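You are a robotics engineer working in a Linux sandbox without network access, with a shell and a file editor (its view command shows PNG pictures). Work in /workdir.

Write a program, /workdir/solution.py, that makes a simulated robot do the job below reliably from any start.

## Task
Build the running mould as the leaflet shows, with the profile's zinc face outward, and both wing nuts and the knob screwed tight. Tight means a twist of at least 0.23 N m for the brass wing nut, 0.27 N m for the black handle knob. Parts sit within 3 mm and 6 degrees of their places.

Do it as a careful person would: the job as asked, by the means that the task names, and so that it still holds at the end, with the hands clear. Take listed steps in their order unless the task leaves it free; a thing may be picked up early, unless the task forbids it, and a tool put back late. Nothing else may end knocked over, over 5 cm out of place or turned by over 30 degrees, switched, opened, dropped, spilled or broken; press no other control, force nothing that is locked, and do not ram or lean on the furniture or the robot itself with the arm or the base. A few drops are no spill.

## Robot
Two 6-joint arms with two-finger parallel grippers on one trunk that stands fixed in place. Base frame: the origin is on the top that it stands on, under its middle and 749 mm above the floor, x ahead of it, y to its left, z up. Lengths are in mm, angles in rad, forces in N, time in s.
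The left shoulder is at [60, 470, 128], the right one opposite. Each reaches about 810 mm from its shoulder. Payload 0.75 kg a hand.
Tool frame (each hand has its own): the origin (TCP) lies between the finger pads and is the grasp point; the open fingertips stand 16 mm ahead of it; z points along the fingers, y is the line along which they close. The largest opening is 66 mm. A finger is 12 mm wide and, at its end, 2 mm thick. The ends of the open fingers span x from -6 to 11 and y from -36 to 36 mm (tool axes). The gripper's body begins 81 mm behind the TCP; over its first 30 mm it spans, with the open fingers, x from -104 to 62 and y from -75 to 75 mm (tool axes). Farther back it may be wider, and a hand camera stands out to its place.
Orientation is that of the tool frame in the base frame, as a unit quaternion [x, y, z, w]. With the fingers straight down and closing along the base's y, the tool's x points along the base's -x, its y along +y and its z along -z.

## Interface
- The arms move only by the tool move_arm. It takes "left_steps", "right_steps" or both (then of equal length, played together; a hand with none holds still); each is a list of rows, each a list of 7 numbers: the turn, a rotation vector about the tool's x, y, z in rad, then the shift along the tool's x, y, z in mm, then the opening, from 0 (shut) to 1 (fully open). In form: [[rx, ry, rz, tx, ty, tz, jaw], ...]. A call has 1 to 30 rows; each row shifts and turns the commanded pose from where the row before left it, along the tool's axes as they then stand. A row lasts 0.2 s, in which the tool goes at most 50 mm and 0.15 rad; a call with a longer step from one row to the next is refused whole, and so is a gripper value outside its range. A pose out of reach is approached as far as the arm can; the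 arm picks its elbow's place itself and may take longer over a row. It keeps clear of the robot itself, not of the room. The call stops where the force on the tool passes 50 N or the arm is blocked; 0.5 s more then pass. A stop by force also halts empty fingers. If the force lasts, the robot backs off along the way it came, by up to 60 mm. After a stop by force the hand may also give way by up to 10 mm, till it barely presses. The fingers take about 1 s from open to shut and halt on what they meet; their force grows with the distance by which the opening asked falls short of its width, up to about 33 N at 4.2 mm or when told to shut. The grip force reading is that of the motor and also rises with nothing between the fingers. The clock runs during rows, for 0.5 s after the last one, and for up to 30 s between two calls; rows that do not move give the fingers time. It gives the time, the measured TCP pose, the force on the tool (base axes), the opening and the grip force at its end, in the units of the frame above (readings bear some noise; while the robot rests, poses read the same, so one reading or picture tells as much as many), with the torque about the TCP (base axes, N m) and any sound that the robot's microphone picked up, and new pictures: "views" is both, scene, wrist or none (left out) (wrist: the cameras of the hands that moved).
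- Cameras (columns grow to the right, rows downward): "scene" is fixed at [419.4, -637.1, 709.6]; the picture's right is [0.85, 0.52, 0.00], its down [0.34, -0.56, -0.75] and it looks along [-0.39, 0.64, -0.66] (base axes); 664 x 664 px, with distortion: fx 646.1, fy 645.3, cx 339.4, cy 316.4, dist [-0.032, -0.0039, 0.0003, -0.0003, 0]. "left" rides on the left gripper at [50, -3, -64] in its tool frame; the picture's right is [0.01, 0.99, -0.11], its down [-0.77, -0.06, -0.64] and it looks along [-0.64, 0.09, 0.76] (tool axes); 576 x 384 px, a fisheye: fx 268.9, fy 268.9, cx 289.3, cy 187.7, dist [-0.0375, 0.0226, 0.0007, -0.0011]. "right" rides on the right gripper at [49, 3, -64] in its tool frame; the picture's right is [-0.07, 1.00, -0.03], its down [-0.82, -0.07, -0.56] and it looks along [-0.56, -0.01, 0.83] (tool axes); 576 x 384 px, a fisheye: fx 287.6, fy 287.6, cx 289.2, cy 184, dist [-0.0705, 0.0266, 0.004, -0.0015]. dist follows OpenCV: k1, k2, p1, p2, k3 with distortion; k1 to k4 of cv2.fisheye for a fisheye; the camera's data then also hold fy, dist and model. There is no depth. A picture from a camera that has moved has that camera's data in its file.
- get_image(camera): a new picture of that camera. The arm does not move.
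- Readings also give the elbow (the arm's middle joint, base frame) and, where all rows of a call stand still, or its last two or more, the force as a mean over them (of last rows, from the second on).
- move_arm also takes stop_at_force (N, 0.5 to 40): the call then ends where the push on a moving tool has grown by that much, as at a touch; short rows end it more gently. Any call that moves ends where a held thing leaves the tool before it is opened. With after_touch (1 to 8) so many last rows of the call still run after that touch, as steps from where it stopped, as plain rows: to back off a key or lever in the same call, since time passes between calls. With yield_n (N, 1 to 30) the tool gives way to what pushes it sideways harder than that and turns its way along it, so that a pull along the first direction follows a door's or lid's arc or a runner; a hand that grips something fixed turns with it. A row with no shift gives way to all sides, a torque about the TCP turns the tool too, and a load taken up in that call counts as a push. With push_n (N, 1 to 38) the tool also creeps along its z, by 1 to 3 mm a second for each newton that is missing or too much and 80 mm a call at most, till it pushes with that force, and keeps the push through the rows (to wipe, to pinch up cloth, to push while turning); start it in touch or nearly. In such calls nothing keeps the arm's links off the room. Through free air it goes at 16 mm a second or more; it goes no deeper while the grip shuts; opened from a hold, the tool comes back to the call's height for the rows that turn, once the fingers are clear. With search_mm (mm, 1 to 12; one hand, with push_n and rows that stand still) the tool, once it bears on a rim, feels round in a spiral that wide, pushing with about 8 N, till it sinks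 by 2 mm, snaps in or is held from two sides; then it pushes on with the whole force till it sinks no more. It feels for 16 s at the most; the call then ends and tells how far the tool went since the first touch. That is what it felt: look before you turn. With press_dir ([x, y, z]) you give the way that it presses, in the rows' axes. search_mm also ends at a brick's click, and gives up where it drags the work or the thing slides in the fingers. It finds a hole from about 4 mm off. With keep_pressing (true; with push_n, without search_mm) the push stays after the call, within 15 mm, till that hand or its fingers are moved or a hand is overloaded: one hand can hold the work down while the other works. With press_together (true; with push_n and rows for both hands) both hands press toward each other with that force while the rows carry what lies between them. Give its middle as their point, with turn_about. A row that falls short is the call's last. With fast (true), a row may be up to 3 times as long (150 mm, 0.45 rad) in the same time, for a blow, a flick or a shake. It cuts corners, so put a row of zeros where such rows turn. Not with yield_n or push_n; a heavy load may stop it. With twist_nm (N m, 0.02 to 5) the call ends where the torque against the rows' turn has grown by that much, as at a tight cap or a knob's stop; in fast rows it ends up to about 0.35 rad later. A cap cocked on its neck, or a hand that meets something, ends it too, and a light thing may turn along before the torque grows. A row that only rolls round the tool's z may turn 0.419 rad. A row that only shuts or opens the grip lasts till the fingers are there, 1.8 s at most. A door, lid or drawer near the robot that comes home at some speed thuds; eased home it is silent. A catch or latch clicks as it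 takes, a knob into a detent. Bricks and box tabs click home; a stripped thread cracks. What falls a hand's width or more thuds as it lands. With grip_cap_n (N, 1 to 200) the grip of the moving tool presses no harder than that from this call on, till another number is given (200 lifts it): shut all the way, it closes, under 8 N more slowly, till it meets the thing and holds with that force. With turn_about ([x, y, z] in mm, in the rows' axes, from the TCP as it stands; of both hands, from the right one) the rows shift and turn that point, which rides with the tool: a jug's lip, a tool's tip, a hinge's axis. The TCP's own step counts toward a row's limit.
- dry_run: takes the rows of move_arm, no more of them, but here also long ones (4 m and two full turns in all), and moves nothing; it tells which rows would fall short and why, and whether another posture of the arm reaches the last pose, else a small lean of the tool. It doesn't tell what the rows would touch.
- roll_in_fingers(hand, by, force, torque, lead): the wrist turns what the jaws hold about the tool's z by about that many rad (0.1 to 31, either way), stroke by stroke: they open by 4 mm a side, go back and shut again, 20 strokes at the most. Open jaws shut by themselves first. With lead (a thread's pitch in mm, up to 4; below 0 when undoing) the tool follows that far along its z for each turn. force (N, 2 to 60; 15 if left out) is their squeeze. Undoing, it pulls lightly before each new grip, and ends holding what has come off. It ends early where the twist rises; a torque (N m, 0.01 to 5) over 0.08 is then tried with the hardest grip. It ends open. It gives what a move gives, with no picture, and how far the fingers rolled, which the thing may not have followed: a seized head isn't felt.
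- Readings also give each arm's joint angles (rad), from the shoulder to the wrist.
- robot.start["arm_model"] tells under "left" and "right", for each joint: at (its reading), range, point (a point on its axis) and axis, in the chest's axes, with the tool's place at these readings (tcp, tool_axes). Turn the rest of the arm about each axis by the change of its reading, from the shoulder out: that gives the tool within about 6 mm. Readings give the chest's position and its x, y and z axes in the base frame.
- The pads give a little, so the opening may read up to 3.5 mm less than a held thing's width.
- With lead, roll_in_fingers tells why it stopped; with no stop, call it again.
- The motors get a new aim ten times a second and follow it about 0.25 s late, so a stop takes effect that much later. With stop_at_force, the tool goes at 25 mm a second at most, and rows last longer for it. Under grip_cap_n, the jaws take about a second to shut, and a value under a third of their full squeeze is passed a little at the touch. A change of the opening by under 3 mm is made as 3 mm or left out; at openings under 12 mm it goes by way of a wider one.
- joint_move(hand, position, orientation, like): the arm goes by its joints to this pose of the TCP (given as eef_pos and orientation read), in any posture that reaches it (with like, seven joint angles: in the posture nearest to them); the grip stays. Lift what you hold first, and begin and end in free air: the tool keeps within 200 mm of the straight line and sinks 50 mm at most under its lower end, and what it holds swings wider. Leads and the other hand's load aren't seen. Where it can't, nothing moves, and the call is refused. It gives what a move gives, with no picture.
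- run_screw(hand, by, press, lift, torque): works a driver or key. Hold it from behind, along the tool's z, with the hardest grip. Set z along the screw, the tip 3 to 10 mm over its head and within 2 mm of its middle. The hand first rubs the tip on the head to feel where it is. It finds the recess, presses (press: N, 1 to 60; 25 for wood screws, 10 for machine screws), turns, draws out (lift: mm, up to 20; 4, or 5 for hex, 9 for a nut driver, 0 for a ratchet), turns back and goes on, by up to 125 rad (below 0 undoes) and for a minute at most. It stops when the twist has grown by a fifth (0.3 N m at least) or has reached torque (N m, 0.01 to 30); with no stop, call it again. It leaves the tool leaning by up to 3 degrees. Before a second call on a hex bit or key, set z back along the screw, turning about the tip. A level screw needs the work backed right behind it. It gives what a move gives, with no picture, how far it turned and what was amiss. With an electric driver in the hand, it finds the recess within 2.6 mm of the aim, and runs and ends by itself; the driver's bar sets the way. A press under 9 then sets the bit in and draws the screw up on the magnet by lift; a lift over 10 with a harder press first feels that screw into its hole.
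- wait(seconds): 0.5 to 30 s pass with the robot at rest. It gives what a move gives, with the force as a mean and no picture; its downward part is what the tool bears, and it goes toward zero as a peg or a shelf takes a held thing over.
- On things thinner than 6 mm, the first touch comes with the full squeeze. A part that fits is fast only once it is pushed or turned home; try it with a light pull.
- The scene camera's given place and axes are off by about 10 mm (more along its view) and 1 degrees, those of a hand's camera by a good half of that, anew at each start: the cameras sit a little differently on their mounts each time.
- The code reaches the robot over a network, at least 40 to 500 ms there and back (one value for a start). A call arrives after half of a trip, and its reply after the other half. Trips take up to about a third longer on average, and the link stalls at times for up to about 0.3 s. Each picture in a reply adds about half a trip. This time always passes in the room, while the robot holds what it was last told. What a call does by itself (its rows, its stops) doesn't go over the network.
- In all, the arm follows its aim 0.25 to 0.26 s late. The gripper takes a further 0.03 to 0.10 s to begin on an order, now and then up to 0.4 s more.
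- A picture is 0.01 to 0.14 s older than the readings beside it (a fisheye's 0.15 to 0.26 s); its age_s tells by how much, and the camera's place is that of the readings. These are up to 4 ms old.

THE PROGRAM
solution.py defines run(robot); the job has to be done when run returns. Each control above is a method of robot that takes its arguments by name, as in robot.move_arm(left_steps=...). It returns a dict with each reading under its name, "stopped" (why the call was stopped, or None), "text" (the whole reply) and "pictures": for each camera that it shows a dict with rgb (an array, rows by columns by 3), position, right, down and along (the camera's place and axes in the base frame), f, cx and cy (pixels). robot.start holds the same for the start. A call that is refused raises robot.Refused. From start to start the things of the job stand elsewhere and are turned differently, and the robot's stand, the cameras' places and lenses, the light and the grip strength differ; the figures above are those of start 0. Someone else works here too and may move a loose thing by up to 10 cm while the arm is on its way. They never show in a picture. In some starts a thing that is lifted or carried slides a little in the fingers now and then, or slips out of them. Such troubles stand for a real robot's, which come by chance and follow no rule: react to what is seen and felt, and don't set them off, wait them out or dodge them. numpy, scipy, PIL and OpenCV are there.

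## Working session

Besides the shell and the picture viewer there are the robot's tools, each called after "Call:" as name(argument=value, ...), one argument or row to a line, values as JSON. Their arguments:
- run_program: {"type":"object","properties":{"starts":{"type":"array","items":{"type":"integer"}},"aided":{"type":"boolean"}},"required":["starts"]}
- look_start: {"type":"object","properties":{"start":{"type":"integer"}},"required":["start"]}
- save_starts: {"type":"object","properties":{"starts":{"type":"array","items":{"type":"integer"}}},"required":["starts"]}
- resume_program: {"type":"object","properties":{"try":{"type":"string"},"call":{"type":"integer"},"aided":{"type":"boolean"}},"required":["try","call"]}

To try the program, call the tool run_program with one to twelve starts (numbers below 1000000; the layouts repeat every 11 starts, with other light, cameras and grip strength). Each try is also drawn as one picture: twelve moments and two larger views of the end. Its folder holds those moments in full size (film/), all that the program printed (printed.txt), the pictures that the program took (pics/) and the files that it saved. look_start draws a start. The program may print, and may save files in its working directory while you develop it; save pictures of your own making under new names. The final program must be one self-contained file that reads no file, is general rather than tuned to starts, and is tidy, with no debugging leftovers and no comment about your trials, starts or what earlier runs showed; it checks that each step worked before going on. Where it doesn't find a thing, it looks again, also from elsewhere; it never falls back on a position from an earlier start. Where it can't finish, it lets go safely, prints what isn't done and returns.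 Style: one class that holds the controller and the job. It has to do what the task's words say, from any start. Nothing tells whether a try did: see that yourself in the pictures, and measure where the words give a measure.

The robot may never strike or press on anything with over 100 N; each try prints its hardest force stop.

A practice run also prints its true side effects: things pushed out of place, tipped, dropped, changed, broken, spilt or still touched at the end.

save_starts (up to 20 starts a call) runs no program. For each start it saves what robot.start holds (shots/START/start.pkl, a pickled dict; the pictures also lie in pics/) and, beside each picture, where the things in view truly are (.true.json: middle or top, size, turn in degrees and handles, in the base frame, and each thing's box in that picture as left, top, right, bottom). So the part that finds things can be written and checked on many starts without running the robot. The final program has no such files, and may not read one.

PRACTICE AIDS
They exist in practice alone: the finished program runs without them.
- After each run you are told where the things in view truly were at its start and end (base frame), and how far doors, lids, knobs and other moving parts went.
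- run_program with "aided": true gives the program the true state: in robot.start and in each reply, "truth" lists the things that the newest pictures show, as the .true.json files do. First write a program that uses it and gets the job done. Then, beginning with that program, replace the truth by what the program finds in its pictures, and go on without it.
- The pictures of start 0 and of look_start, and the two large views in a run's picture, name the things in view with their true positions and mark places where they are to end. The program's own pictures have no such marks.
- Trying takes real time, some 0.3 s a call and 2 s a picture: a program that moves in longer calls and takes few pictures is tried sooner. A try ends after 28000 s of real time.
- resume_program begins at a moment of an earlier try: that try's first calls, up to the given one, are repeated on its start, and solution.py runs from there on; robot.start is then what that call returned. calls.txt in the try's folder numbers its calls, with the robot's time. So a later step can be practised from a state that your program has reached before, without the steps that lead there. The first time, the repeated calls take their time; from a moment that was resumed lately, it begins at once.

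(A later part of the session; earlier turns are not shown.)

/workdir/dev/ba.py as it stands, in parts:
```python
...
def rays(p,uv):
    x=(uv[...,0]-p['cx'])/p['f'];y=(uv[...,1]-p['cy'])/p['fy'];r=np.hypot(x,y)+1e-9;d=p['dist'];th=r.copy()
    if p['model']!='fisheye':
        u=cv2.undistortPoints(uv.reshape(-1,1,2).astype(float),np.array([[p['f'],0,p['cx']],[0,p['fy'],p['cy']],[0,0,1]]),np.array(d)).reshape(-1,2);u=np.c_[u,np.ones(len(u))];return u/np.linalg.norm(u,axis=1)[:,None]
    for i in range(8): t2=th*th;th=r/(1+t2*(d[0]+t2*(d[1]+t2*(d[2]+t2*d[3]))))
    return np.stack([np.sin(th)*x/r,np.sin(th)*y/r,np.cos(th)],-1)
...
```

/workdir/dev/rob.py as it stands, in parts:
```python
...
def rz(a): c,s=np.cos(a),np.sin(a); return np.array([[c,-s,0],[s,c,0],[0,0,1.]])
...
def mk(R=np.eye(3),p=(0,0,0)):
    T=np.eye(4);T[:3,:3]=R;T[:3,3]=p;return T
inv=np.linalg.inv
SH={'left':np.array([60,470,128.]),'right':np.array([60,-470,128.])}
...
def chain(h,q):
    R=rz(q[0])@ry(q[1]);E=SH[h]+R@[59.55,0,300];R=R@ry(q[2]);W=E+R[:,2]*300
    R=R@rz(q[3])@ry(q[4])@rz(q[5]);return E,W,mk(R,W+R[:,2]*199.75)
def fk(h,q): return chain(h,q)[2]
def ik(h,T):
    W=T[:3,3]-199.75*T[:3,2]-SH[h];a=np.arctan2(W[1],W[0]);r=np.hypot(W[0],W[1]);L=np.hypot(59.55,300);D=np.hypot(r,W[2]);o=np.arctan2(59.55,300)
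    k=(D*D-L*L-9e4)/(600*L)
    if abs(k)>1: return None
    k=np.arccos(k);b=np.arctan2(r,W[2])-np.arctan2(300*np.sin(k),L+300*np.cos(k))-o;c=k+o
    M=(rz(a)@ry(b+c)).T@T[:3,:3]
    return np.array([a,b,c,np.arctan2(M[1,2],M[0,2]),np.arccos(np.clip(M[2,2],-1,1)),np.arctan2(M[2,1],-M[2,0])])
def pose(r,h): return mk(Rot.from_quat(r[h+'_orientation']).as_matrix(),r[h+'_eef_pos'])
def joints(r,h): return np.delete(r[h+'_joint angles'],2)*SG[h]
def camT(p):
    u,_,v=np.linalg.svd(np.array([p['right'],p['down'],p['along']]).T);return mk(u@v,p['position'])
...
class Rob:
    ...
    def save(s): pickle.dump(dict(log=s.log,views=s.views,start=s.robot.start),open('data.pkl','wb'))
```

```bash
cd /workdir/dev; cat > kin.py <<'EOF'
from common import *
from rob import *
from scipy.optimize import least_squares
def ex(v): return mk(Rot.from_rotvec(v[3:]).as_matrix(),v[:3])
def Jq(h,q):
    T=fk(h,q);return np.array([np.r_[(fk(h,q+1e-5*e)[:3,3]-T[:3,3])/1e3,Rot.from_matrix(fk(h,q+1e-5*e)[:3,:3]@T[:3,:3].T).as_rotvec()]/1e-5 for e in np.eye(6)])
def pot(h,q):
    E,W,T=chain(h,q);return 9.81e-3*(.8*(.6*E[2])+.75*(.45*E[2]+.55*W[2])+.9*(T@[-10,0,-120,1])[2])
def grav(h,q): return np.array([(pot(h,q+1e-5*e)-pot(h,q))/1e-5 for e in np.eye(6)])
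if __name__=='__main__':
 for run in ['004_start10','004_start2']:
  D=pickle.load(open(f'../runs/{run}/data.pkl','rb'));V=D['views'];T,sd=pickle.load(open(f'ba_{run}.pkl','rb'))
  for h in SH:
    I=[k for k,v in enumerate(V) if v['h']==h and sd[k][:3].max()<.5]
    Xs=[inv(pose(V[k]['r'],h))@camT(V[k]['pic']) for k in I];X=mk(Rot.from_matrix([x[:3,:3] for x in Xs]).mean().as_matrix(),np.mean([x[:3,3] for x in Xs],0))
    Q=[ik(h,camT(V[k]['pic'])@inv(X)) for k in I];Gv=[grav(h,q) for q in Q]
    tau=[Jq(h,q)@np.r_[V[k]['r'][h+'_mean force'],V[k]['r'][h+'_ft_torque']] for k,q in zip(I,Q)]
    print(run,h,len(I),'q-vs-read',np.std([q-joints(V[k]['r'],h) for k,q in zip(I,Q)],0)*1e3,np.std([x[:3,3] for x in Xs],0))
    for name,use in [('off',[0,1,2,6]),('+grav',[0,1,2,3,6]),('+sign',[0,1,2,3,4,6]),('+fr',[0,1,2,3,4,5,6]),('+len',[0,1,2,3,4,5,6,7])]:
        pr=np.array([[.04]*6,[5,5,5,.012,.012,.012],[10,10,3,.02,.02,.02],[.02]*6,[.01]*6,[.01]*6,[.02,0,0,0,0,0],[3,3,3,0,0,0]])*np.isin(np.arange(8),use)[:,None]
        def res(x):
            p=x.reshape(8,6)*pr;o=[]
            for k,q,g,t in zip(I,Q,Gv,tau):
                qq=q+p[0]-p[3]*g-p[4]*np.tanh(g/.05)+p[5]*np.tanh(t/[.3,1,.5,.1,.1,.05]);E,W,F=chain(h,qq)
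                F[:3,3]+=p[7,0]*(E-SH[h])/300+p[7,1]*(W-E)/300+p[7,2]*rz(q[0])[:,1]
                C=mk(p=SH[h])@ex(p[2])@mk(p=-SH[h])@F@X@ex(p[1])
                o.append(np.r_[(C[:3,3]-T[k][:3,3]*(1+p[6,0]))/.4,Rot.from_matrix(C[:3,:3]@T[k][:3,:3].T).as_rotvec()/.0015])
            return np.r_[np.ravel(o),x]
        s=least_squares(res,np.zeros(48));e=s.fun[:-48].reshape(-1,6);p=s.x.reshape(8,6)*pr
        print('  ',name,'mm',e[:,:3].std(0)*.4,'deg',np.degrees(e[:,3:].std(0)*.0015))
        if name=='+fr': print('     off',np.degrees(p[0]),'X',p[1,:3],np.degrees(p[1,3:]),'B',p[2,:3],np.degrees(p[2,3:]),'\n     grav',p[3]*1e3,'sign',p[4]*1e3,'fr',p[5]*1e3,'scale%',round(p[6,0]*100,2))
EOF
python3 kin.py
```

```text
004_start10 left 23 q-vs-read [0.66 1.2  2.4  1.02 1.78 0.89] [0.15 0.19 0.16]
   off mm [0.43 0.31 0.36] deg [0.07 0.09 0.04]
   +grav mm [0.42 0.33 0.32] deg [0.05 0.07 0.04]
   +sign mm [0.42 0.33 0.32] deg [0.06 0.07 0.04]
   +fr mm [0.41 0.31 0.32] deg [0.05 0.07 0.04]
     off [-0.1  -0.18  1.08  0.    0.46  0.55] X [-3.34  0.54 -6.18] [0.13 0.2  0.27] B [-1.   -4.05 -2.31] [-0.03  0.13 -0.03] 
     grav [-0.    0.16 -6.36 -1.32 -5.92  0.2 ] sign [-0.   -0.19  1.18 -0.75 -0.13 -1.93] fr [ 0.09 -0.38 -0.01 -0.14 -0.23 -0.45] scale% 3.53
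   +len mm [0.4  0.32 0.31] deg [0.05 0.07 0.04]
004_start10 right 40 q-vs-read [0.83 0.91 0.99 1.68 1.65 1.52] [0.17 0.17 0.19]
   off mm [0.55 0.39 0.3 ] deg [0.07 0.11 0.03]
   +grav mm [0.55 0.39 0.27] deg [0.07 0.11 0.03]
   +sign mm [0.55 0.39 0.27] deg [0.07 0.11 0.03]
   +fr mm [0.55 0.38 0.27] deg [0.08 0.11 0.04]
     off [-0.61 -0.12  0.45  2.19  0.84 -0.14] X [-5.88  2.63  1.83] [-0.2  -0.01  0.08] B [ 0.38 -5.85  0.17] [ 0.14 -0.03 -0.15] 
     grav [ 0.    0.03 -1.19 -1.62  1.16 -0.94] sign [-0.   -0.13  0.49 -0.25 -0.13 -0.64] fr [ 0.16 -0.14 -0.05 -0.11 -0.09 -0.05] scale% 3.46
   +len mm [0.55 0.37 0.26] deg [0.08 0.11 0.04]
004_start2 left 32 q-vs-read [0.76 0.75 0.8  0.87 1.02 0.92] [0.16 0.14 0.13]
   off mm [4.   1.21 2.78] deg [0.27 0.95 0.1 ]
   +grav mm [3.99 1.21 2.77] deg [0.27 0.95 0.1 ]
   +sign mm [4.1  1.19 2.7 ] deg [0.29 0.9  0.12]
   +fr mm [4.09 1.21 2.69] deg [0.29 0.89 0.14]
     off [ 1.12  1.39  1.41 -2.57 -1.25  3.65] X [ 4.57 -5.87 -0.04] [-0.35 -0.05  0.28] B [-16.22  -4.13  -1.36] [-1.03 -0.55  0.28] 
     grav [  0.     0.11 -10.23  80.77   5.3   -1.16] sign [  0.     1.51   1.53 -12.06  -0.21   1.17] fr [-1.14 -0.91  0.77  1.71  0.18 -0.79] scale% 6.09
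   +len mm [3.43 1.03 2.25] deg [0.3  0.88 0.14]
004_start2 right 36 q-vs-read [0.96 0.72 0.93 0.89 1.18 0.96] [0.17 0.15 0.18]
   off mm [0.68 0.37 0.33] deg [0.12 0.12 0.08]
   +grav mm [0.68 0.34 0.31] deg [0.11 0.11 0.07]
   +sign mm [0.68 0.36 0.34] deg [0.09 0.11 0.07]
   +fr mm [0.67 0.36 0.33] deg [0.08 0.11 0.07]
     off [ 0.39 -0.13 -0.19  2.77  3.01  4.5 ] X [ 2.01  7.44 -3.27] [ 0.05 -0.39  0.19] B [ 16.52 -12.26  -0.43] [ 0.22 -0.03  0.1 ] 
     grav [-0.   -0.08  1.43  2.25 -8.39  1.04] sign [-0.    3.15 -0.21 -0.61  0.63  0.09] fr [ 0.01 -0.29 -0.08  0.04  0.47 -0.08] scale% 5.99
   +len mm [0.67 0.34 0.32] deg [0.08 0.11 0.07]
```

```bash
cd /workdir
mkdir -p src; cat > src/00_head.py <<'EOF'
"""Builds the plasterer's running mould.

The hand cameras first calibrate both arms on the grain of the bench. Every part is then found
and followed by fitting the edges of its shape to the pictures, on the bench and in the fingers.
Lengths are in mm, angles in rad, and poses are 4 x 4 matrices in the base frame.
"""
from itertools import product
from types import SimpleNamespace as Record

import cv2
import numpy as np
from numpy.linalg import inv, norm
from scipy.spatial import ConvexHull
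from scipy.spatial.transform import Rotation

EOF
cat > src/01_geom.py <<'EOF'
# ---------------------------------------------------------------- poses


def rot(axis, angle):
    """Rotation matrix about axis 0, 1 or 2."""
    c, s = np.cos(angle), np.sin(angle)
    i, j = (axis + 1) % 3, (axis + 2) % 3
    R = np.eye(3)
    R[i, i], R[i, j], R[j, i], R[j, j] = c, -s, s, c
    return R


def rigid(R, p):
    T = np.eye(4)
    T[:3, :3], T[:3, 3] = R, p
    return T


def at(x=0.0, y=0.0, z=0.0, yaw=0.0):
    return rigid(rot(2, yaw), (x, y, z))


def carry(T, points):
    return np.asarray(points, float) @ T[:3, :3].T + T[:3, 3]


def nudge(T, step):
    """T shifted by step[:3] and turned about its own origin by step[3:]."""
    return rigid(Rotation.from_rotvec(step[3:]).as_matrix() @ T[:3, :3], T[:3, 3] + step[:3])


def differ(A, B):
    """The step that nudges B to A."""
    return np.r_[A[:3, 3] - B[:3, 3], Rotation.from_matrix(A[:3, :3] @ B[:3, :3].T).as_rotvec()]


def unit(v):
    return v / (norm(v, axis=-1, keepdims=True) + 1e-12)


def yaw_of(T):
    return np.arctan2(T[1, 0], T[0, 0])


def wrap(angle):
    return (angle + np.pi) % (2 * np.pi) - np.pi


# ---------------------------------------------------------------- cameras


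def project(lens, points):
    """Pixels of points that are given in the camera's frame."""
    x, y, z = points[..., 0], points[..., 1], points[..., 2]
    k = [float(c) for c in lens["dist"]]
    if lens["model"] == "fisheye":
        r = np.hypot(x, y) + 1e-6
        t = np.arctan2(r, z)
        s = t * t
        gain = t * (1 + s * (k[0] + s * (k[1] + s * (k[2] + s * k[3])))) / r
        gain = np.where(t < 1.35, gain, 9 / r)
    else:
        z = np.maximum(z, 1e-3)
        s = np.minimum((x * x + y * y) / (z * z), 1.0)
        gain = (1 + s * (k[0] + s * (k[1] + s * k[4]))) / z
    return np.stack([lens["cx"] + lens["f"] * gain * x, lens["cy"] + lens["fy"] * gain * y], -1)


def sample(image, pixels):
    """Bilinear samples at a two-dimensional array of pixels; zero outside the picture."""
    return cv2.remap(image, pixels.astype(np.float32), None, cv2.INTER_LINEAR)


def blur(image, sigma):
    return cv2.GaussianBlur(image, (0, 0), sigma)


# ---------------------------------------------------------------- the arms

HANDS = ("left", "right")
OTHER = {"left": "right", "right": "left"}
UPPER_ARM, FOREARM, HAND = np.array([59.55, 0.0, 300.0]), 300.0, 199.75
LOW = np.array([-3.0, -1.75, 0.3, -2.2, 0.3, -3.0])
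HIGH = np.array([3.0, 1.19, 3.0, 2.2, 2.17, 3.0])
DOWN = rot(1, np.pi)


def skeleton(shoulder, q):
    """Tool pose, a point on each joint's axis, and the axes, at the joint angles q."""
    waist = rot(2, q[0])
    elbow = shoulder + waist @ rot(1, q[1]) @ UPPER_ARM
    fore = waist @ rot(1, q[1] + q[2]) @ rot(2, q[3])
    wrist = elbow + FOREARM * fore[:, 2]
    tool = fore @ rot(1, q[4]) @ rot(2, q[5])
    points = np.array([shoulder, shoulder, elbow, wrist, wrist, wrist])
    axes = np.array([waist[:, 2], waist[:, 1], waist[:, 1], fore[:, 2], fore[:, 1], tool[:, 2]])
    return rigid(tool, wrist + HAND * tool[:, 2]), points, axes


def forward(shoulder, q):
    return skeleton(shoulder, q)[0]


def inverse(shoulder, T):
    """Elbow-up joint angles of a tool pose; the arm is stretched toward one out of reach."""
    wrist = T[:3, 3] - HAND * T[:3, 2] - shoulder
    upper, crook = norm(UPPER_ARM), np.arctan2(UPPER_ARM[0], UPPER_ARM[2])
    bend = np.arccos(np.clip((wrist @ wrist - upper**2 - FOREARM**2) / (2 * upper * FOREARM), -1, 1))
    waist = np.arctan2(wrist[1], wrist[0])
    lean = np.arctan2(norm(wrist[:2]), wrist[2])
    lean -= np.arctan2(FOREARM * np.sin(bend), upper + FOREARM * np.cos(bend))
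    M = (rot(2, waist) @ rot(1, lean + bend)).T @ T[:3, :3]
    return np.array([waist, lean - crook, bend + crook, np.arctan2(M[1, 2], M[0, 2]),
                     np.arccos(np.clip(M[2, 2], -1, 1)), np.arctan2(M[2, 1], -M[2, 0])])


def jacobian(shoulder, q, point):
    """How a point that rides on the tool shifts and turns with each joint (6 x 6)."""
    _, points, axes = skeleton(shoulder, q)
    return np.hstack([np.cross(axes, point - points), axes]).T


def weight_torque(shoulder, q, load=0.0):
    """Torque (N m) on each joint from the arm's weight and a load (kg) in the fingers."""
    T, points, axes = skeleton(shoulder, q)
    masses = ((2, 0.8, 0.4 * points[1] + 0.6 * points[2]), (3, 0.75, 0.45 * points[2] + 0.55 * points[3]),
              (6, 0.9, carry(T, (-10, 0, -120))), (6, load, T[:3, 3]))
    torque = np.zeros(6)
    for n, mass, centre in masses:
        lever = centre - points[:n]
        torque[:n] += 9.81e-3 * mass * (lever[:, 0] * axes[:n, 1] - lever[:, 1] * axes[:n, 0])
    return torque


EOF
cat > dev/pba.py <<'EOF'
import sys,pickle,time
exec(open('/workdir/src/00_head.py').read()+open('/workdir/src/01_geom.py').read())
np.set_printoptions(precision=2, suppress=True, linewidth=200)
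import rob
SH=rob.SH
def feats(v):
    gx,gy=np.meshgrid(np.arange(-300,520,dtype=np.float32),np.arange(-560,560,dtype=np.float32));G=np.dstack([gx,gy,0*gx])
    d=G-v.T[:3,3].astype(np.float32);uv=project(v.lens,d@v.T[:3,:3].astype(np.float32))
    o=sample(blur(np.log(v.lens['rgb'].astype(np.float32).mean(2)+8),.7),uv);o-=blur(o,10)
    calm=cv2.dilate(np.abs(o),np.ones((13,13)))<.4
    m=calm&(cv2.erode(sample(v.mask,uv),np.ones((9,9)))>0)&(v.T[2,3]>.4*norm(d,axis=2))
    k,de=cv2.SIFT_create(0,contrastThreshold=.02).detectAndCompute(np.clip(128+500*o,0,255).astype(np.uint8),m.astype(np.uint8))
    keep=sorted([i for i,x in enumerate(k) if x.size<14],key=lambda i:-k[i].response)[:700]
    v.P=np.array([(k[i].pt[0]-300,k[i].pt[1]-560,0) for i in keep]).reshape(-1,3)-[.25,.25,0];v.de=de[keep] if keep else None;v.ang=np.radians([k[i].angle for i in keep]);v.rays=unit(carry(inv(v.T),v.P))
def load(run):
    D=pickle.load(open(f'/workdir/runs/{run}/data.pkl','rb'));V=[];X={}
    for h in SH:
        Xs=[inv(rob.pose(v['r'],h))@rob.camT(v['pic']) for v in D['views'] if v['h']==h];X[h]=rigid(Rotation.from_matrix([x[:3,:3] for x in Xs]).mean().as_matrix(),np.mean([x[:3,3] for x in Xs],0))
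    for v in D['views']:
        h=v['h'];w=Record(hand=h,lens=v['pic'],T=rob.camT(v['pic']),tag=v['tag'],r=v['r'])
        b=blur(v['pic']['rgb'],1.5).astype(float);w.mask=((b[...,0]-b[...,2])>.2*b[...,0]+3).astype(np.uint8)
        if h in SH: w.q=inverse(SH[h],w.T@inv(X[h]));w.g=weight_torque(SH[h],w.q);w.fr=np.tanh(rob_tau(h,w)/[.3,1,.5,.1,.1,.05])
        feats(w);V.append(w)
    M=[];bf=cv2.BFMatcher()
    for i,a in enumerate(V):
        for j,b in enumerate(V[:i]):
            if min(len(a.P),len(b.P))<10: continue
            m=np.array([(x.queryIdx,x.trainIdx) for x,y in bf.knnMatch(a.de,b.de,2) if x.distance<.8*y.distance],int).reshape(-1,2)
            m=m[(norm(a.P[m[:,0]]-b.P[m[:,1]],axis=1)<90)&(np.abs(wrap(a.ang[m[:,0]]-b.ang[m[:,1]]))<.4)]
            if len(m)<8: continue
            H,inl=cv2.findHomography(a.P[m[:,0],:2],b.P[m[:,1],:2],cv2.RANSAC,2)
            if H is None or inl.sum()<8: continue
            m=m[inl[:,0]>0][:60];M.append((i,j,a.rays[m[:,0]],b.rays[m[:,1]]))
    return D,V,X,M
def rob_tau(h,w):
    J=jacobian(SH[h],w.q,forward(SH[h],w.q)[:3,3]);return J.T@np.r_[np.array(w.r[h+'_mean force'])/1e3,w.r[h+'_ft_torque']]
def solve(V,X,M,use,sv=(.3,.001),sub=None):
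    pr=(np.array([[.015,.015,.015,.04,.04,.04],[5,5,5,.006,.006,.006],[.005]*6,[.003]*6,[.003]*6,[3,3,3,.005,.005,1e-6]])*np.where(np.isin(np.arange(6),use),1,1e-4)[:,None]).ravel()
    K=36;n=len(V);th={h:np.zeros(K) for h in SH};z=0.;T=[rob.camT(v.lens) for v in V];N=6*n+2*K+1
    if sub is not None: M=[m for m in M if m[0] in sub and m[1] in sub]
    for c in [60,30,15,8,4,2,1,.6,.5,.5,.5,.5]:
        H=np.zeros((N,N));g=np.zeros(N);E=[];dev=[]
        def add(ix,J,e): H[np.ix_(ix,ix)]+=J.T@J;g[ix]+=J.T@e
        for i,j,a,b in M:
            out=[]
            for k,r in((i,a),(j,b)):
                d=r@T[k][:3,:3].T;s=(z-T[k][2,3])/d[:,2];l=d*s[:,None];A=np.zeros((len(r),2,3));A[:,0,0]=A[:,1,1]=1;A[:,:,2]=-d[:,:2]/d[:,2:]
                out.append((T[k][:2,3]+l[:,:2],np.concatenate([A,np.cross(l[:,None],A)],2),s/V[k].lens['f']/np.abs(d[:,2])**.5,T[k][2,3]-z))
            (p,Ji,si,hi),(q,Jj,sj,hj)=out;s=np.hypot(si,sj);e=p-q
            Ji[:,:,2]-=e*(si**2/s**2/hi)[:,None];Jj[:,:,2]+=e*(sj**2/s**2/hj)[:,None]
            e=e/s[:,None];E.append(e);w=1/(1+(e**2).sum(1)/(2*c)**2)/max(.35,c/2)
            J=np.concatenate([Ji,-Jj,(Jj-Ji)[:,:,2:3]],2)*(w/s)[:,None,None];add(np.r_[6*i:6*i+6,6*j:6*j+6,N-1],J.reshape(-1,13),(e*w[:,None]).ravel())
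        for k,v in enumerate(V):
            h=v.hand
            if h=='scene': w=1/np.array([12,12,12,.02,.02,.02]);add(np.r_[6*k:6*k+6],np.diag(w),w*differ(T[k],rob.camT(v.lens)));continue
            p=th[h].reshape(6,6);sg=np.tanh(v.g/.05);q=v.q+p[0]+p[2]*v.g+p[3]*sg+p[4]*v.fr;F=nudge(at(*SH[h]),p[5])@forward(np.zeros(3),q);C=F@nudge(X[h],p[1]);Jq=jacobian(SH[h],q,C[:3,3])
            B=np.eye(6);B[:3,3:]=np.cross(np.eye(3),C[:3,3]-SH[h]).T
            J=np.hstack([np.eye(6),-Jq,-np.kron(np.eye(2),F[:3,:3]),-Jq*v.g,-Jq*sg,-Jq*v.fr,-B]);w=1/np.repeat(sv,3);o=6*n+K*(h=='right');e=differ(T[k],C);dev.append(e)
            add(np.r_[6*k:6*k+6,o:o+K],J*w[:,None],e*w)
        for h in SH: o=6*n+K*(h=='right');add(np.r_[o:o+K],np.diag(1/pr),th[h]/pr)
        add([N-1],np.array([[.1]]),np.array([.1*z]))
        x=-np.linalg.solve(H,g);T=[nudge(t,x[6*k:6*k+6]) for k,t in enumerate(T)];z+=x[-1]
        for h in SH: o=6*n+K*(h=='right');th[h]+=x[o:o+K]
    E=np.vstack(E);dev=np.array(dev)
    print(use,'n',len(E),'px %.3f'%(np.median(np.abs(E))*1.48),'inl %.2f'%(norm(E,axis=1)<1).mean(),'z %.2f'%z,'dev',dev[:,:3].std(0),np.degrees(dev[:,3:].std(0)))
    return T,th,z,dev
if __name__=='__main__':
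  for run in sys.argv[1:]:
    D,V,X,M=load(run)
    for use in [[0,1],[0,1,2],[0,1,2,3,4],[0,1,2,3,4,5]]:
        T,th,z,dev=solve(V,X,M,use,(.5,.002))
        if len(use)>2:
          for h in SH: p=th[h].reshape(6,6);print('   off',np.degrees(p[0]),'X',p[1,:3],np.degrees(p[1,3:]),'grav',p[2]*1e3,*(['\n      sign',p[3]*1e3,'fr',p[4]*1e3,'B',p[5,:3],np.degrees(p[5,3:])] if len(use)>5 else []))
        if len(use)==5: pickle.dump((T,{h:nudge(X[h],th[h][6:12]) for h in SH},z),open(f'pba_{run}.pkl','wb'))
EOF
cd dev; time python3 pba.py 004_start10 004_start2
```

```text
[0, 1] n 56203 px 0.179 inl 0.98 z 0.33 dev [0.26 0.27 0.31] [0.06 0.05 0.04]
[0, 1, 2] n 56203 px 0.179 inl 0.98 z 0.64 dev [0.26 0.27 0.27] [0.05 0.04 0.04]
   off [-0.11 -0.29 -0.02 -0.03  0.5   0.76] X [ 1.68 -4.01 -3.01] [-0.27  0.22  0.03] grav [ 0.    0.23 -0.72  0.06 -0.32  0.82]
   off [-0.94 -0.37  0.42  2.19  0.89 -0.1 ] X [-2.74 -6.09  0.37] [-0.02 -0.19  0.02] grav [ 0.    0.13 -0.69 -4.3  -1.86  0.05]
[0, 1, 2, 3, 4] n 56203 px 0.179 inl 0.98 z 0.64 dev [0.26 0.27 0.27] [0.05 0.04 0.04]
   off [-0.1  -0.29  0.   -0.03  0.5   0.76] X [ 1.7  -4.02 -3.03] [-0.27  0.22  0.03] grav [ 0.    0.23 -0.72 -0.16 -1.    0.21]
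   off [-0.93 -0.34  0.4   2.19  0.89 -0.1 ] X [-2.74 -6.09  0.37] [-0.02 -0.18  0.02] grav [ 0.    0.11 -0.75 -3.66 -2.26 -0.  ]
[0, 1, 2, 3, 4, 5] n 56203 px 0.179 inl 0.98 z -0.55 dev [0.21 0.21 0.25] [0.04 0.04 0.04]
   off [-0.07 -0.02 -0.12  0.04  0.47  0.73] X [ 1.71 -3.94 -2.77] [-0.26  0.22  0.04] grav [ 0.    0.06 -0.74  0.88  0.64  0.25] 
      sign [ 0.   -0.02 -0.08 -0.    0.01  0.79] fr [-0.2   0.21 -0.05 -0.07 -0.07 -0.1 ] B [-0.71  0.58 -0.38] [-0.11  0.08 -0.  ]
   off [-0.82 -0.07  0.34  2.21  0.85 -0.05] X [-2.73 -6.11  0.61] [-0.02 -0.18  0.01] grav [ 0.    0.02 -0.71 -1.18 -0.67 -0.01] 
      sign [ 0.   -0.05  0.24 -0.21 -0.13 -0.  ] fr [ 0.06  0.17 -0.1   0.1  -0.05  0.11] B [ 0.96 -1.   -0.41] [ 0.15 -0.09 -0.  ]
[0, 1] n 68213 px 0.160 inl 0.98 z -0.27 dev [0.58 0.68 0.59] [0.09 0.08 0.06]
[0, 1, 2] n 68213 px 0.160 inl 0.98 z 0.01 dev [0.58 0.64 0.44] [0.07 0.08 0.05]
   off [-0.33 -0.59 -0.29 -2.09 -1.14  4.39] X [4.29 4.43 4.67] [ 0.06 -0.33  0.08] grav [ 0.    0.67  1.25  0.94 -1.2  -0.53]
   off [-1.8  -0.67  0.67  2.75  3.2   4.73] X [-4.2   0.56 -7.31] [0.18 0.12 0.1 ] grav [ 0.    0.26 -1.64 -1.12 -5.89  1.59]
[0, 1, 2, 3, 4] n 68213 px 0.160 inl 0.98 z 0.08 dev [0.56 0.61 0.42] [0.07 0.08 0.06]
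   off [-0.33 -0.56 -0.23 -2.08 -1.19  4.39] X [4.31 4.41 4.52] [ 0.06 -0.33  0.08] grav [ 0.    0.59  1.37  0.62 -0.46 -0.35]
   off [-1.79 -0.72  0.68  2.76  3.19  4.74] X [-4.2   0.55 -7.39] [0.19 0.13 0.1 ] grav [ 0.    0.1  -1.84 -0.16 -4.86  0.04]
[0, 1, 2, 3, 4, 5] n 68213 px 0.160 inl 0.98 z -1.29 dev [0.36 0.29 0.22] [0.05 0.05 0.04]
   off [-0.14  0.23 -0.26 -2.12 -1.09  4.34] X [4.76 4.51 3.62] [ 0.08 -0.34  0.08] grav [ 0.    0.1  -1.09 -2.92 -0.99 -0.4 ] 
      sign [ 0.    0.16 -0.18 -0.06 -0.09 -0.93] fr [-0.18  0.32 -0.07  0.22  0.13  0.02] B [-1.61  2.68 -1.38] [-0.26 -0.12 -0.  ]
   off [-1.48 -0.01  0.26  2.76  3.05  4.81] X [-3.96  0.59 -7.08] [0.17 0.09 0.1 ] grav [ 0.   -0.   -0.56  1.62 -2.37 -0.06] 
      sign [ 0.    1.96  0.18 -0.4  -0.   -0.05] fr [ 0.14  0.04 -0.14 -0.01  0.36 -0.14] B [ 2.71 -2.8   1.13] [ 0.37 -0.13 -0.  ]
real	1m49.890s
user	2m18.436s
sys	0m10.290s
```

```bash
cd /workdir/dev; python3 - <<'EOF'
s=open('pba.py').read()
s=s.replace("[3,3,3,.005,.005,1e-6]])*np.where(np.isin(np.arange(6),use)","[3,3,3,.005,.005,1e-6],[2,2,2,2,.005,.005],[.01,.01,.01,.01,.01,1e-6]])*np.where(np.isin(np.arange(8),use)")
s=s.replace("K=36","K=48").replace("reshape(6,6)","reshape(8,6)")
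s=s.replace("                d=r@T[k][:3,:3].T;","""                t=np.arccos(r[:,2])[:,None];er=unit(r*r[:,2:]-[0,0,1]);et=np.cross(r,er);ph=unit(r[:,:2]);sn=np.sinc(t/np.pi);dx=er*ph[:,:1]-et*ph[:,1:]*sn;dy=er*ph[:,1:]+et*ph[:,:1]*sn
                L=np.stack([er*t,er*t**3,dx,dy,dy*t*ph[:,1:],0*dx],2)*(V[k].hand!='scene');r=r+L@th.get(V[k].hand,np.zeros(48))[42:]
                d=r@T[k][:3,:3].T;""")
s=s.replace("np.cross(l[:,None],A)],2)","np.cross(l[:,None],A),A@T[k][:3,:3]@L*s[:,None,None]],2)")
s=s.replace("add(np.r_[6*i:6*i+6,6*j:6*j+6,N-1],J.reshape(-1,13)","oi=6*n+K*(V[i].hand=='right')+42;oj=6*n+K*(V[j].hand=='right')+42;add(np.r_[6*i:6*i+6,oi:oi+6,6*j:6*j+6,oj:oj+6,N-1],J.reshape(-1,25)")
s=s.replace("H[np.ix_(ix,ix)]+=J.T@J;g[ix]+=J.T@e","np.add.at(H,np.ix_(ix,ix),J.T@J);np.add.at(g,ix,J.T@e)")
s=s.replace("C=F@nudge(X[h],p[1]);","_,pp,aa=skeleton(SH[h],q);u1=unit(pp[2]-pp[1]);LL=np.array([np.r_[u1,0,0,0],np.r_[aa[3],0,0,0],np.r_[aa[1],0,0,0],np.r_[np.cross(aa[1],aa[0]),0,0,0],np.r_[np.cross(u1,F[:3,3]-pp[1]),u1],np.r_[np.cross(np.cross(aa[1],aa[3]),F[:3,3]-pp[3]),np.cross(aa[1],aa[3])]]).T;F=nudge(F,LL@p[6]);C=F@nudge(X[h],p[1]);").replace("-Jq*v.fr,-B])","-Jq*v.fr,-B,-LL,np.zeros((6,6))])")
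s=s[:s.index("if __name__")]+'''if __name__=='__main__':
  import os
  for run in sys.argv[1:]:
    if not os.path.exists(f'c_{run}.pkl'): pickle.dump(load(run)[1:],open(f'c_{run}.pkl','wb'))
    V,X,M=pickle.load(open(f'c_{run}.pkl','rb'));M=M[::2]+[m for m in M[1::2] if V[m[0]].tag not in('rand','small')]
    for use in [[0,1,2,7],[0,1,2,6,7],[0,1,2,5,6,7]]:
        T,th,z,dev=solve(V,X,M,use,(.5,.002))
        for h in SH: p=th[h].reshape(8,6);print('   off',np.degrees(p[0]),'X',p[1,:3],'grav',p[2,1:5]*1e3,'B',p[5,:3],np.degrees(p[5,3:5]),'L',p[6,:4],np.degrees(p[6,4:]),'lens%',p[7,:5]*100)
        if len(use)==5: pickle.dump((T,{h:nudge(X[h],th[h][6:12]) for h in SH},z,th),open(f'pba_{run}.pkl','wb'))
'''
open('pba.py','w').write(s)
EOF
time python3 pba.py 004_start10 004_start2
```

```text
[0, 1, 2, 7] n 36407 px 0.179 inl 0.97 z 0.54 dev [0.28 0.26 0.28] [0.05 0.05 0.04]
   off [-0.11 -0.29  0.04 -0.03  0.5   0.71] X [ 2.5  -4.07 -3.68] grav [ 0.2  -1.01  0.1   0.48] B [-0.  0. -0.] [-0.  0.] L [-0. -0.  0. -0.] [-0.  0.] lens% [-0.54  0.25 -0.19 -0.01  0.04]
   off [-0.93 -0.34  0.48  2.2   0.91 -0.11] X [-2.25 -6.1   0.  ] grav [ 0.13 -1.32 -4.28 -0.33] B [ 0. -0.  0.] [ 0. -0.] L [-0. -0.  0. -0.] [-0.  0.] lens% [-0.39  0.17 -0.06 -0.05  0.01]
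[0, 1, 2, 6, 7] n 36407 px 0.179 inl 0.97 z -0.18 dev [0.24 0.22 0.27] [0.05 0.05 0.04]
   off [-0.14 -0.08 -0.35 -0.04  0.45  0.63] X [ 2.49 -4.09 -4.  ] grav [ 0.09  0.17 -0.49 -0.94] B [-0. -0. -0.] [-0.  0.] L [-0.59  0.7   0.3  -1.63] [-0.01  0.07] lens% [-0.55  0.25 -0.19 -0.01  0.04]
   off [-0.93 -0.25  0.28  2.2   0.89 -0.12] X [-2.26 -6.1  -0.  ] grav [ 0.11 -0.63 -4.43 -0.96] B [0. 0. 0.] [ 0. -0.] L [-0.51  0.4   0.26 -0.64] [0.01 0.02] lens% [-0.4   0.18 -0.06 -0.05  0.01]
[0, 1, 2, 5, 6, 7] n 36407 px 0.179 inl 0.97 z -0.72 dev [0.21 0.21 0.25] [0.04 0.04 0.04]
   off [-0.06  0.02 -0.38  0.04  0.45  0.66] X [ 2.42 -4.03 -3.88] grav [0.12 0.44 1.79 0.21] B [-0.75 -0.58 -0.52] [-0.16  0.07] L [-0.77  0.37 -0.09 -1.48] [0.02 0.03] lens% [-0.56  0.25 -0.18 -0.03  0.04]
   off [-0.84 -0.03  0.2   2.19  0.84 -0.09] X [-2.34 -6.11  0.12] grav [ 0.16  0.05 -0.52  0.17] B [ 0.95  0.28 -0.08] [ 0.25 -0.11] L [-0.81  0.3   0.44 -0.79] [-0.01 -0.01] lens% [-0.42  0.18 -0.07 -0.06  0.01]
[0, 1, 2, 7] n 43486 px 0.161 inl 0.97 z -0.14 dev [0.56 0.62 0.36] [0.07 0.08 0.06]
   off [-0.32 -0.58 -0.15 -2.07 -1.14  4.4 ] X [5.1  4.4  3.91] grav [ 0.67  0.59  0.79 -0.42] B [-0.  0. -0.] [-0. -0.] L [-0. -0.  0. -0.] [ 0. -0.] lens% [-0.48  0.24 -0.03 -0.1   0.03]
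   off [-1.82 -0.64  0.72  2.75  3.22  4.67] X [-3.51  0.6  -7.58] grav [ 0.23 -2.13 -0.63 -4.87] B [ 0. -0.  0.] [0. 0.] L [-0. -0. -0. -0.] [-0. -0.] lens% [-0.4   0.21 -0.12  0.03  0.02]
[0, 1, 2, 6, 7] n 43486 px 0.161 inl 0.97 z -1.10 dev [0.39 0.33 0.23] [0.07 0.08 0.05]
   off [-0.43 -0.12 -0.31 -2.07 -1.21  4.29] X [4.99 4.48 2.57] grav [ 0.37 -0.15 -6.32 -0.77] B [-0.  0. -0.] [-0. -0.] L [-2.54 -1.28 -0.09  0.17] [0.01 0.03] lens% [-0.44  0.23 -0.04 -0.09  0.04]
   off [-1.74 -0.38  0.49  2.78  3.15  4.7 ] X [-3.61  0.57 -8.58] grav [ 0.09 -1.83 -3.03 -3.71] B [ 0. -0.  0.] [ 0. -0.] L [-2.32 -1.68  0.35  0.39] [-0.09 -0.  ] lens% [-0.37  0.2  -0.13  0.06  0.02]
[0, 1, 2, 5, 6, 7] n 43486 px 0.161 inl 0.97 z -1.50 dev [0.34 0.29 0.2 ] [0.05 0.05 0.05]
   off [-0.13  0.17 -0.1  -2.13 -1.14  4.29] X [5.25 4.45 2.57] grav [ 0.34 -1.33 -2.62  0.27] B [-1.65  1.2  -1.29] [-0.31 -0.17] L [-1.2  -0.51  0.07 -0.02] [-0.03  0.03] lens% [-0.44  0.22 -0.02 -0.11  0.03]
   off [-1.5  -0.08  0.31  2.75  3.08  4.67] X [-3.38  0.61 -7.72] grav [ 0.4  -0.36  1.12 -0.92] B [ 2.67 -1.43  1.24] [ 0.43 -0.13] L [-1.57 -0.2   0.81  0.17] [-0.09 -0.06] lens% [-0.41  0.2  -0.14  0.02  0.01]
real	1m53.981s
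user	2m23.272s
sys	0m9.951s
```

```bash
cd /workdir/dev
python3 - <<'EOF'
from pba import *
for run in ['004_start10','004_start2']:
    V,X,M=pickle.load(open(f'c_{run}.pkl','rb'))
    T,th,z,dev=solve(V,X,M,[0,1,2,5],(.35,.001))
    pickle.dump((T,{h:nudge(X[h],th[h][6:12]) for h in SH},z,th),open(f'pba_{run}.pkl','wb'))
EOF
cat > ortho.py <<'EOF'
from pba import *
from PIL import Image
def get(run):
    V,_,M=pickle.load(open(f'c_{run}.pkl','rb'));T,X,z,th=pickle.load(open(f'pba_{run}.pkl','rb'))
    for v,t in zip(V,T): v.T=t
    return V,X,z
def ortho(v,P,ax,val,ur,vr,k=4,step=10):
    u,w=np.meshgrid(np.arange(ur[0],ur[1],1/k),np.arange(vr[1],vr[0],-1/k));c=np.full_like(u,val)
    G=np.dstack({0:[c,u,w],1:[u,c,w],2:[u,w,c]}[ax])
    o=cv2.remap(v.lens['rgb'],project(v.lens,carry(inv(v.T)@P,G)).astype(np.float32),None,cv2.INTER_CUBIC);o=(255*np.clip(o/215.,0,1)**.7).astype(np.uint8)
    for a in range(-300,300,step):
        for b in range(-300,300,step):
            x,y=int((a-ur[0])*k),int((vr[1]-b)*k)
            if 0<=x<o.shape[1] and 0<=y<o.shape[0]: o[y:y+2,x:x+2]=(0,255,255) if a%(5*step)==0 or b%(5*step)==0 else (0,160,0)
        if a%(2*step)==0: cv2.putText(o,str(a),(int((a-ur[0])*k)-8,10),0,.35,(255,255,255));cv2.putText(o,str(a),(0,int((vr[1]-a)*k)+4),0,.35,(255,255,255))
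    return o
def stack(ims,name):
    w=max(i.shape[1] for i in ims);Image.fromarray(np.vstack([np.pad(i,((0,2),(0,w-i.shape[1]),(0,0))) for i in ims])).save(name)
EOF
python3 -c "
from ortho import *
V,X,z=get('004_start10')
S=at(210,-280,z,np.radians(-71))@at(0,7,0)
stack([ortho(V[71],S,1,9,(-150,150),(-8,100)),ortho(V[73],S,1,-23,(-150,150),(-8,100)),ortho(V[76],S,2,82,(-150,150),(-35,22)),ortho(V[75],S,2,82,(-150,150),(-35,22)),ortho(V[73],S,2,82,(-150,150),(-35,22))],'a.png')
"
```

```text
[0, 1, 2, 5] n 56203 px 0.178 inl 0.98 z -0.51 dev [0.18 0.19 0.23] [0.03 0.03 0.03]
[0, 1, 2, 5] n 68213 px 0.160 inl 0.97 z -1.25 dev [0.34 0.27 0.19] [0.05 0.04 0.04]
```

View /workdir/dev/a.png

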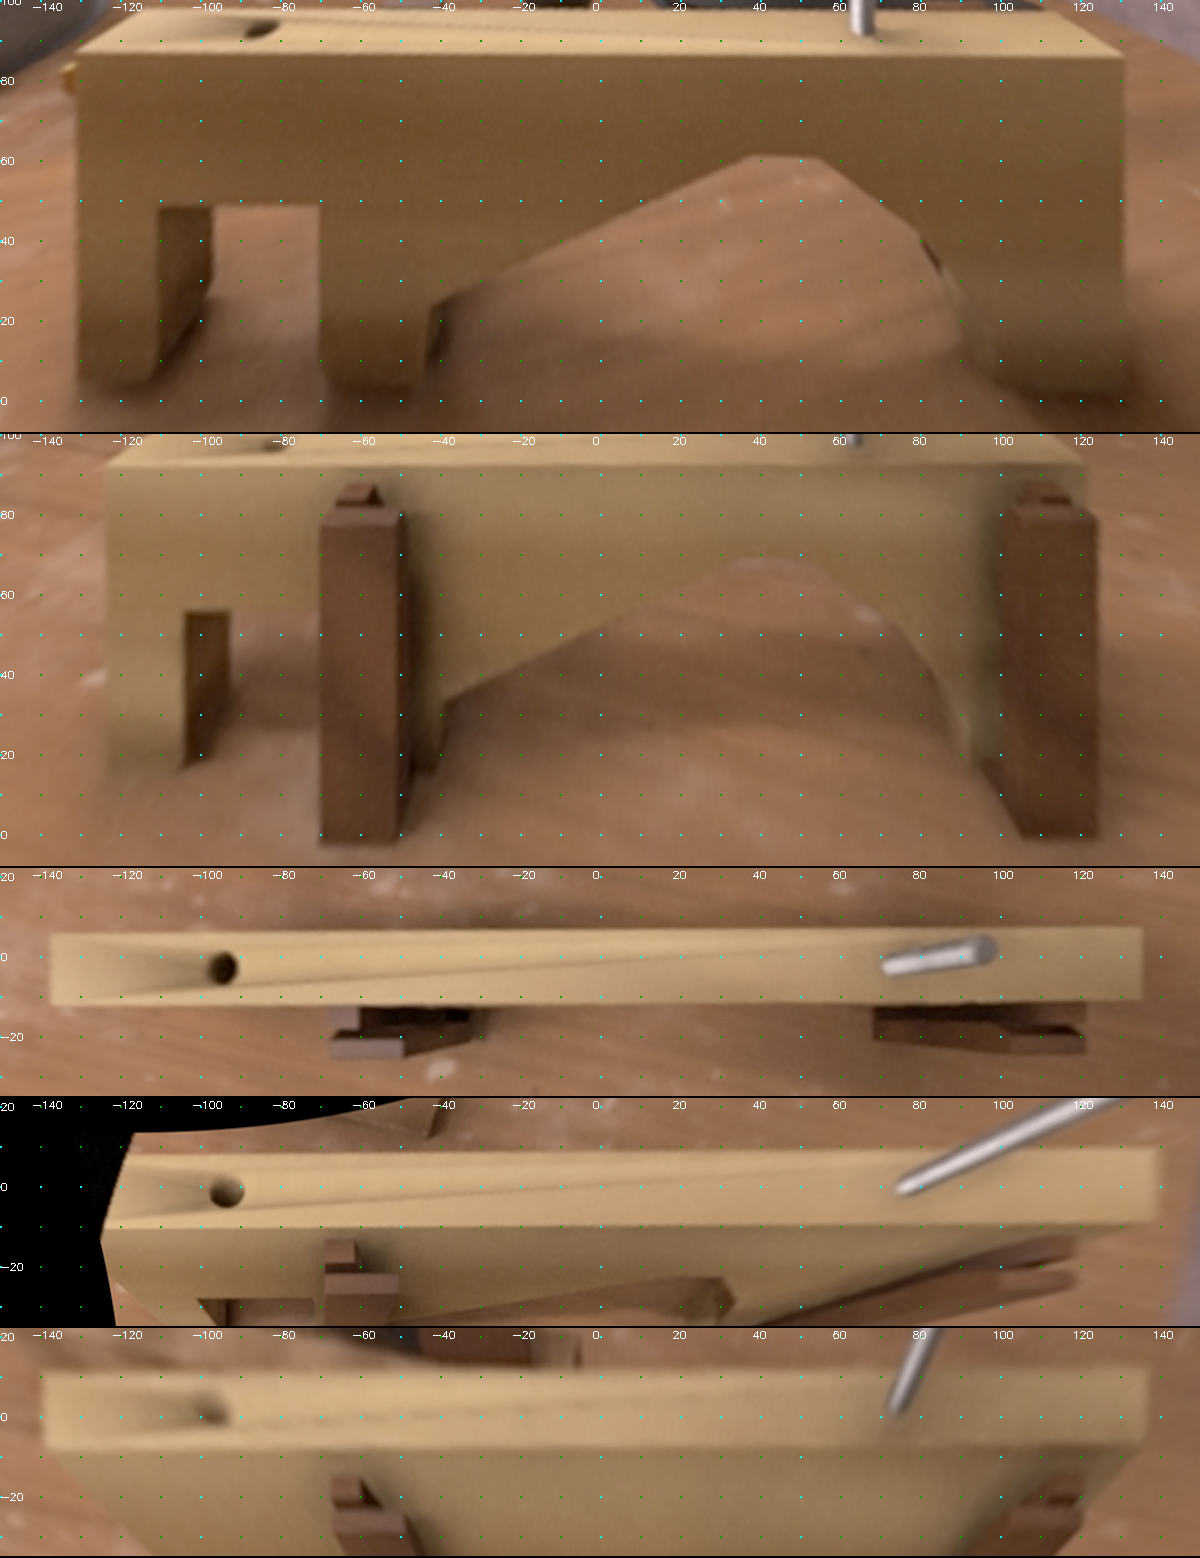

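```bash
cd /workdir/dev; python3 -c "
from ortho import *
V,X,z=get('004_start10')
S=at(189,134,z,np.radians(-88));P=at(298,-130,z+4,np.radians(96));B=at(297,-115,z,np.radians(96))
stack([ortho(V[30],S,0,-20,(-130,130),(-5,125)),ortho(V[34],S@at(yaw=np.pi/2),2,85,(-130,130),(-28,28)),ortho(V[80],P,1,-2.5,(-130,130),(5,112)),ortho(V[78],P,1,2.5,(-130,130),(5,112)),ortho(V[81],B,2,24,(-130,130),(-28,28)),ortho(V[35],at(74,245,z,np.radians(11)),2,12,(-130,130),(-20,20))],'a.png')
ims=[]
for i,(x,y,a),ax,val,vr in [(88,(106,-183,-116),1,0,(-12,28)),(91,(67,-98,-103),1,0,(-12,28)),(89,(106,-183,-116),2,9,(-20,20)),(92,(67,-98,-103),2,9,(-20,20)),(87,(106,-183,-116),0,0,(-12,28))]:
    ims.append(ortho(V[i],at(x-1,y,z,np.radians(a)),ax,val,(-22,22),vr,6,5))
r1=np.hstack(ims)
r2=np.hstack([ortho(V[93],at(112,-295,z,np.radians(-41)),1,0,(-30,30),(-15,85),5,5),ortho(V[74],at(112,-295,z,np.radians(-20)),0,0,(-30,30),(-15,85),5,5),ortho(V[85],at(286,-21,z,np.radians(-84)),1,0,(-25,25),(-15,85),5,5),cv2.resize(V[42].lens['rgb'][:210,180:400][::-1,::-1],(520,500),interpolation=cv2.INTER_CUBIC)])
r3=np.hstack([cv2.resize(V[i].lens['rgb'][:210,140:440][::-1,::-1],None,fx=2.3,fy=2.3,interpolation=cv2.INTER_CUBIC) for i in (39,40)])
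stack([r1,r2,r3],'b.png')
for i in (88,91,89,92,87,93,74,85): print(i,V[i].T[:3,3])
"
```

```text
88 [ 183.45 -226.29  172.11]
91 [ 167.6  -112.94   85.75]
89 [ 112.52 -207.88  126.78]
92 [  75.5  -114.29  121.33]
87 [  65.89 -276.42   92.49]
93 [ 189.3  -212.1   155.79]
74 [ 290.15 -327.89  185.82]
85 [395.01 -26.02 132.32]
```

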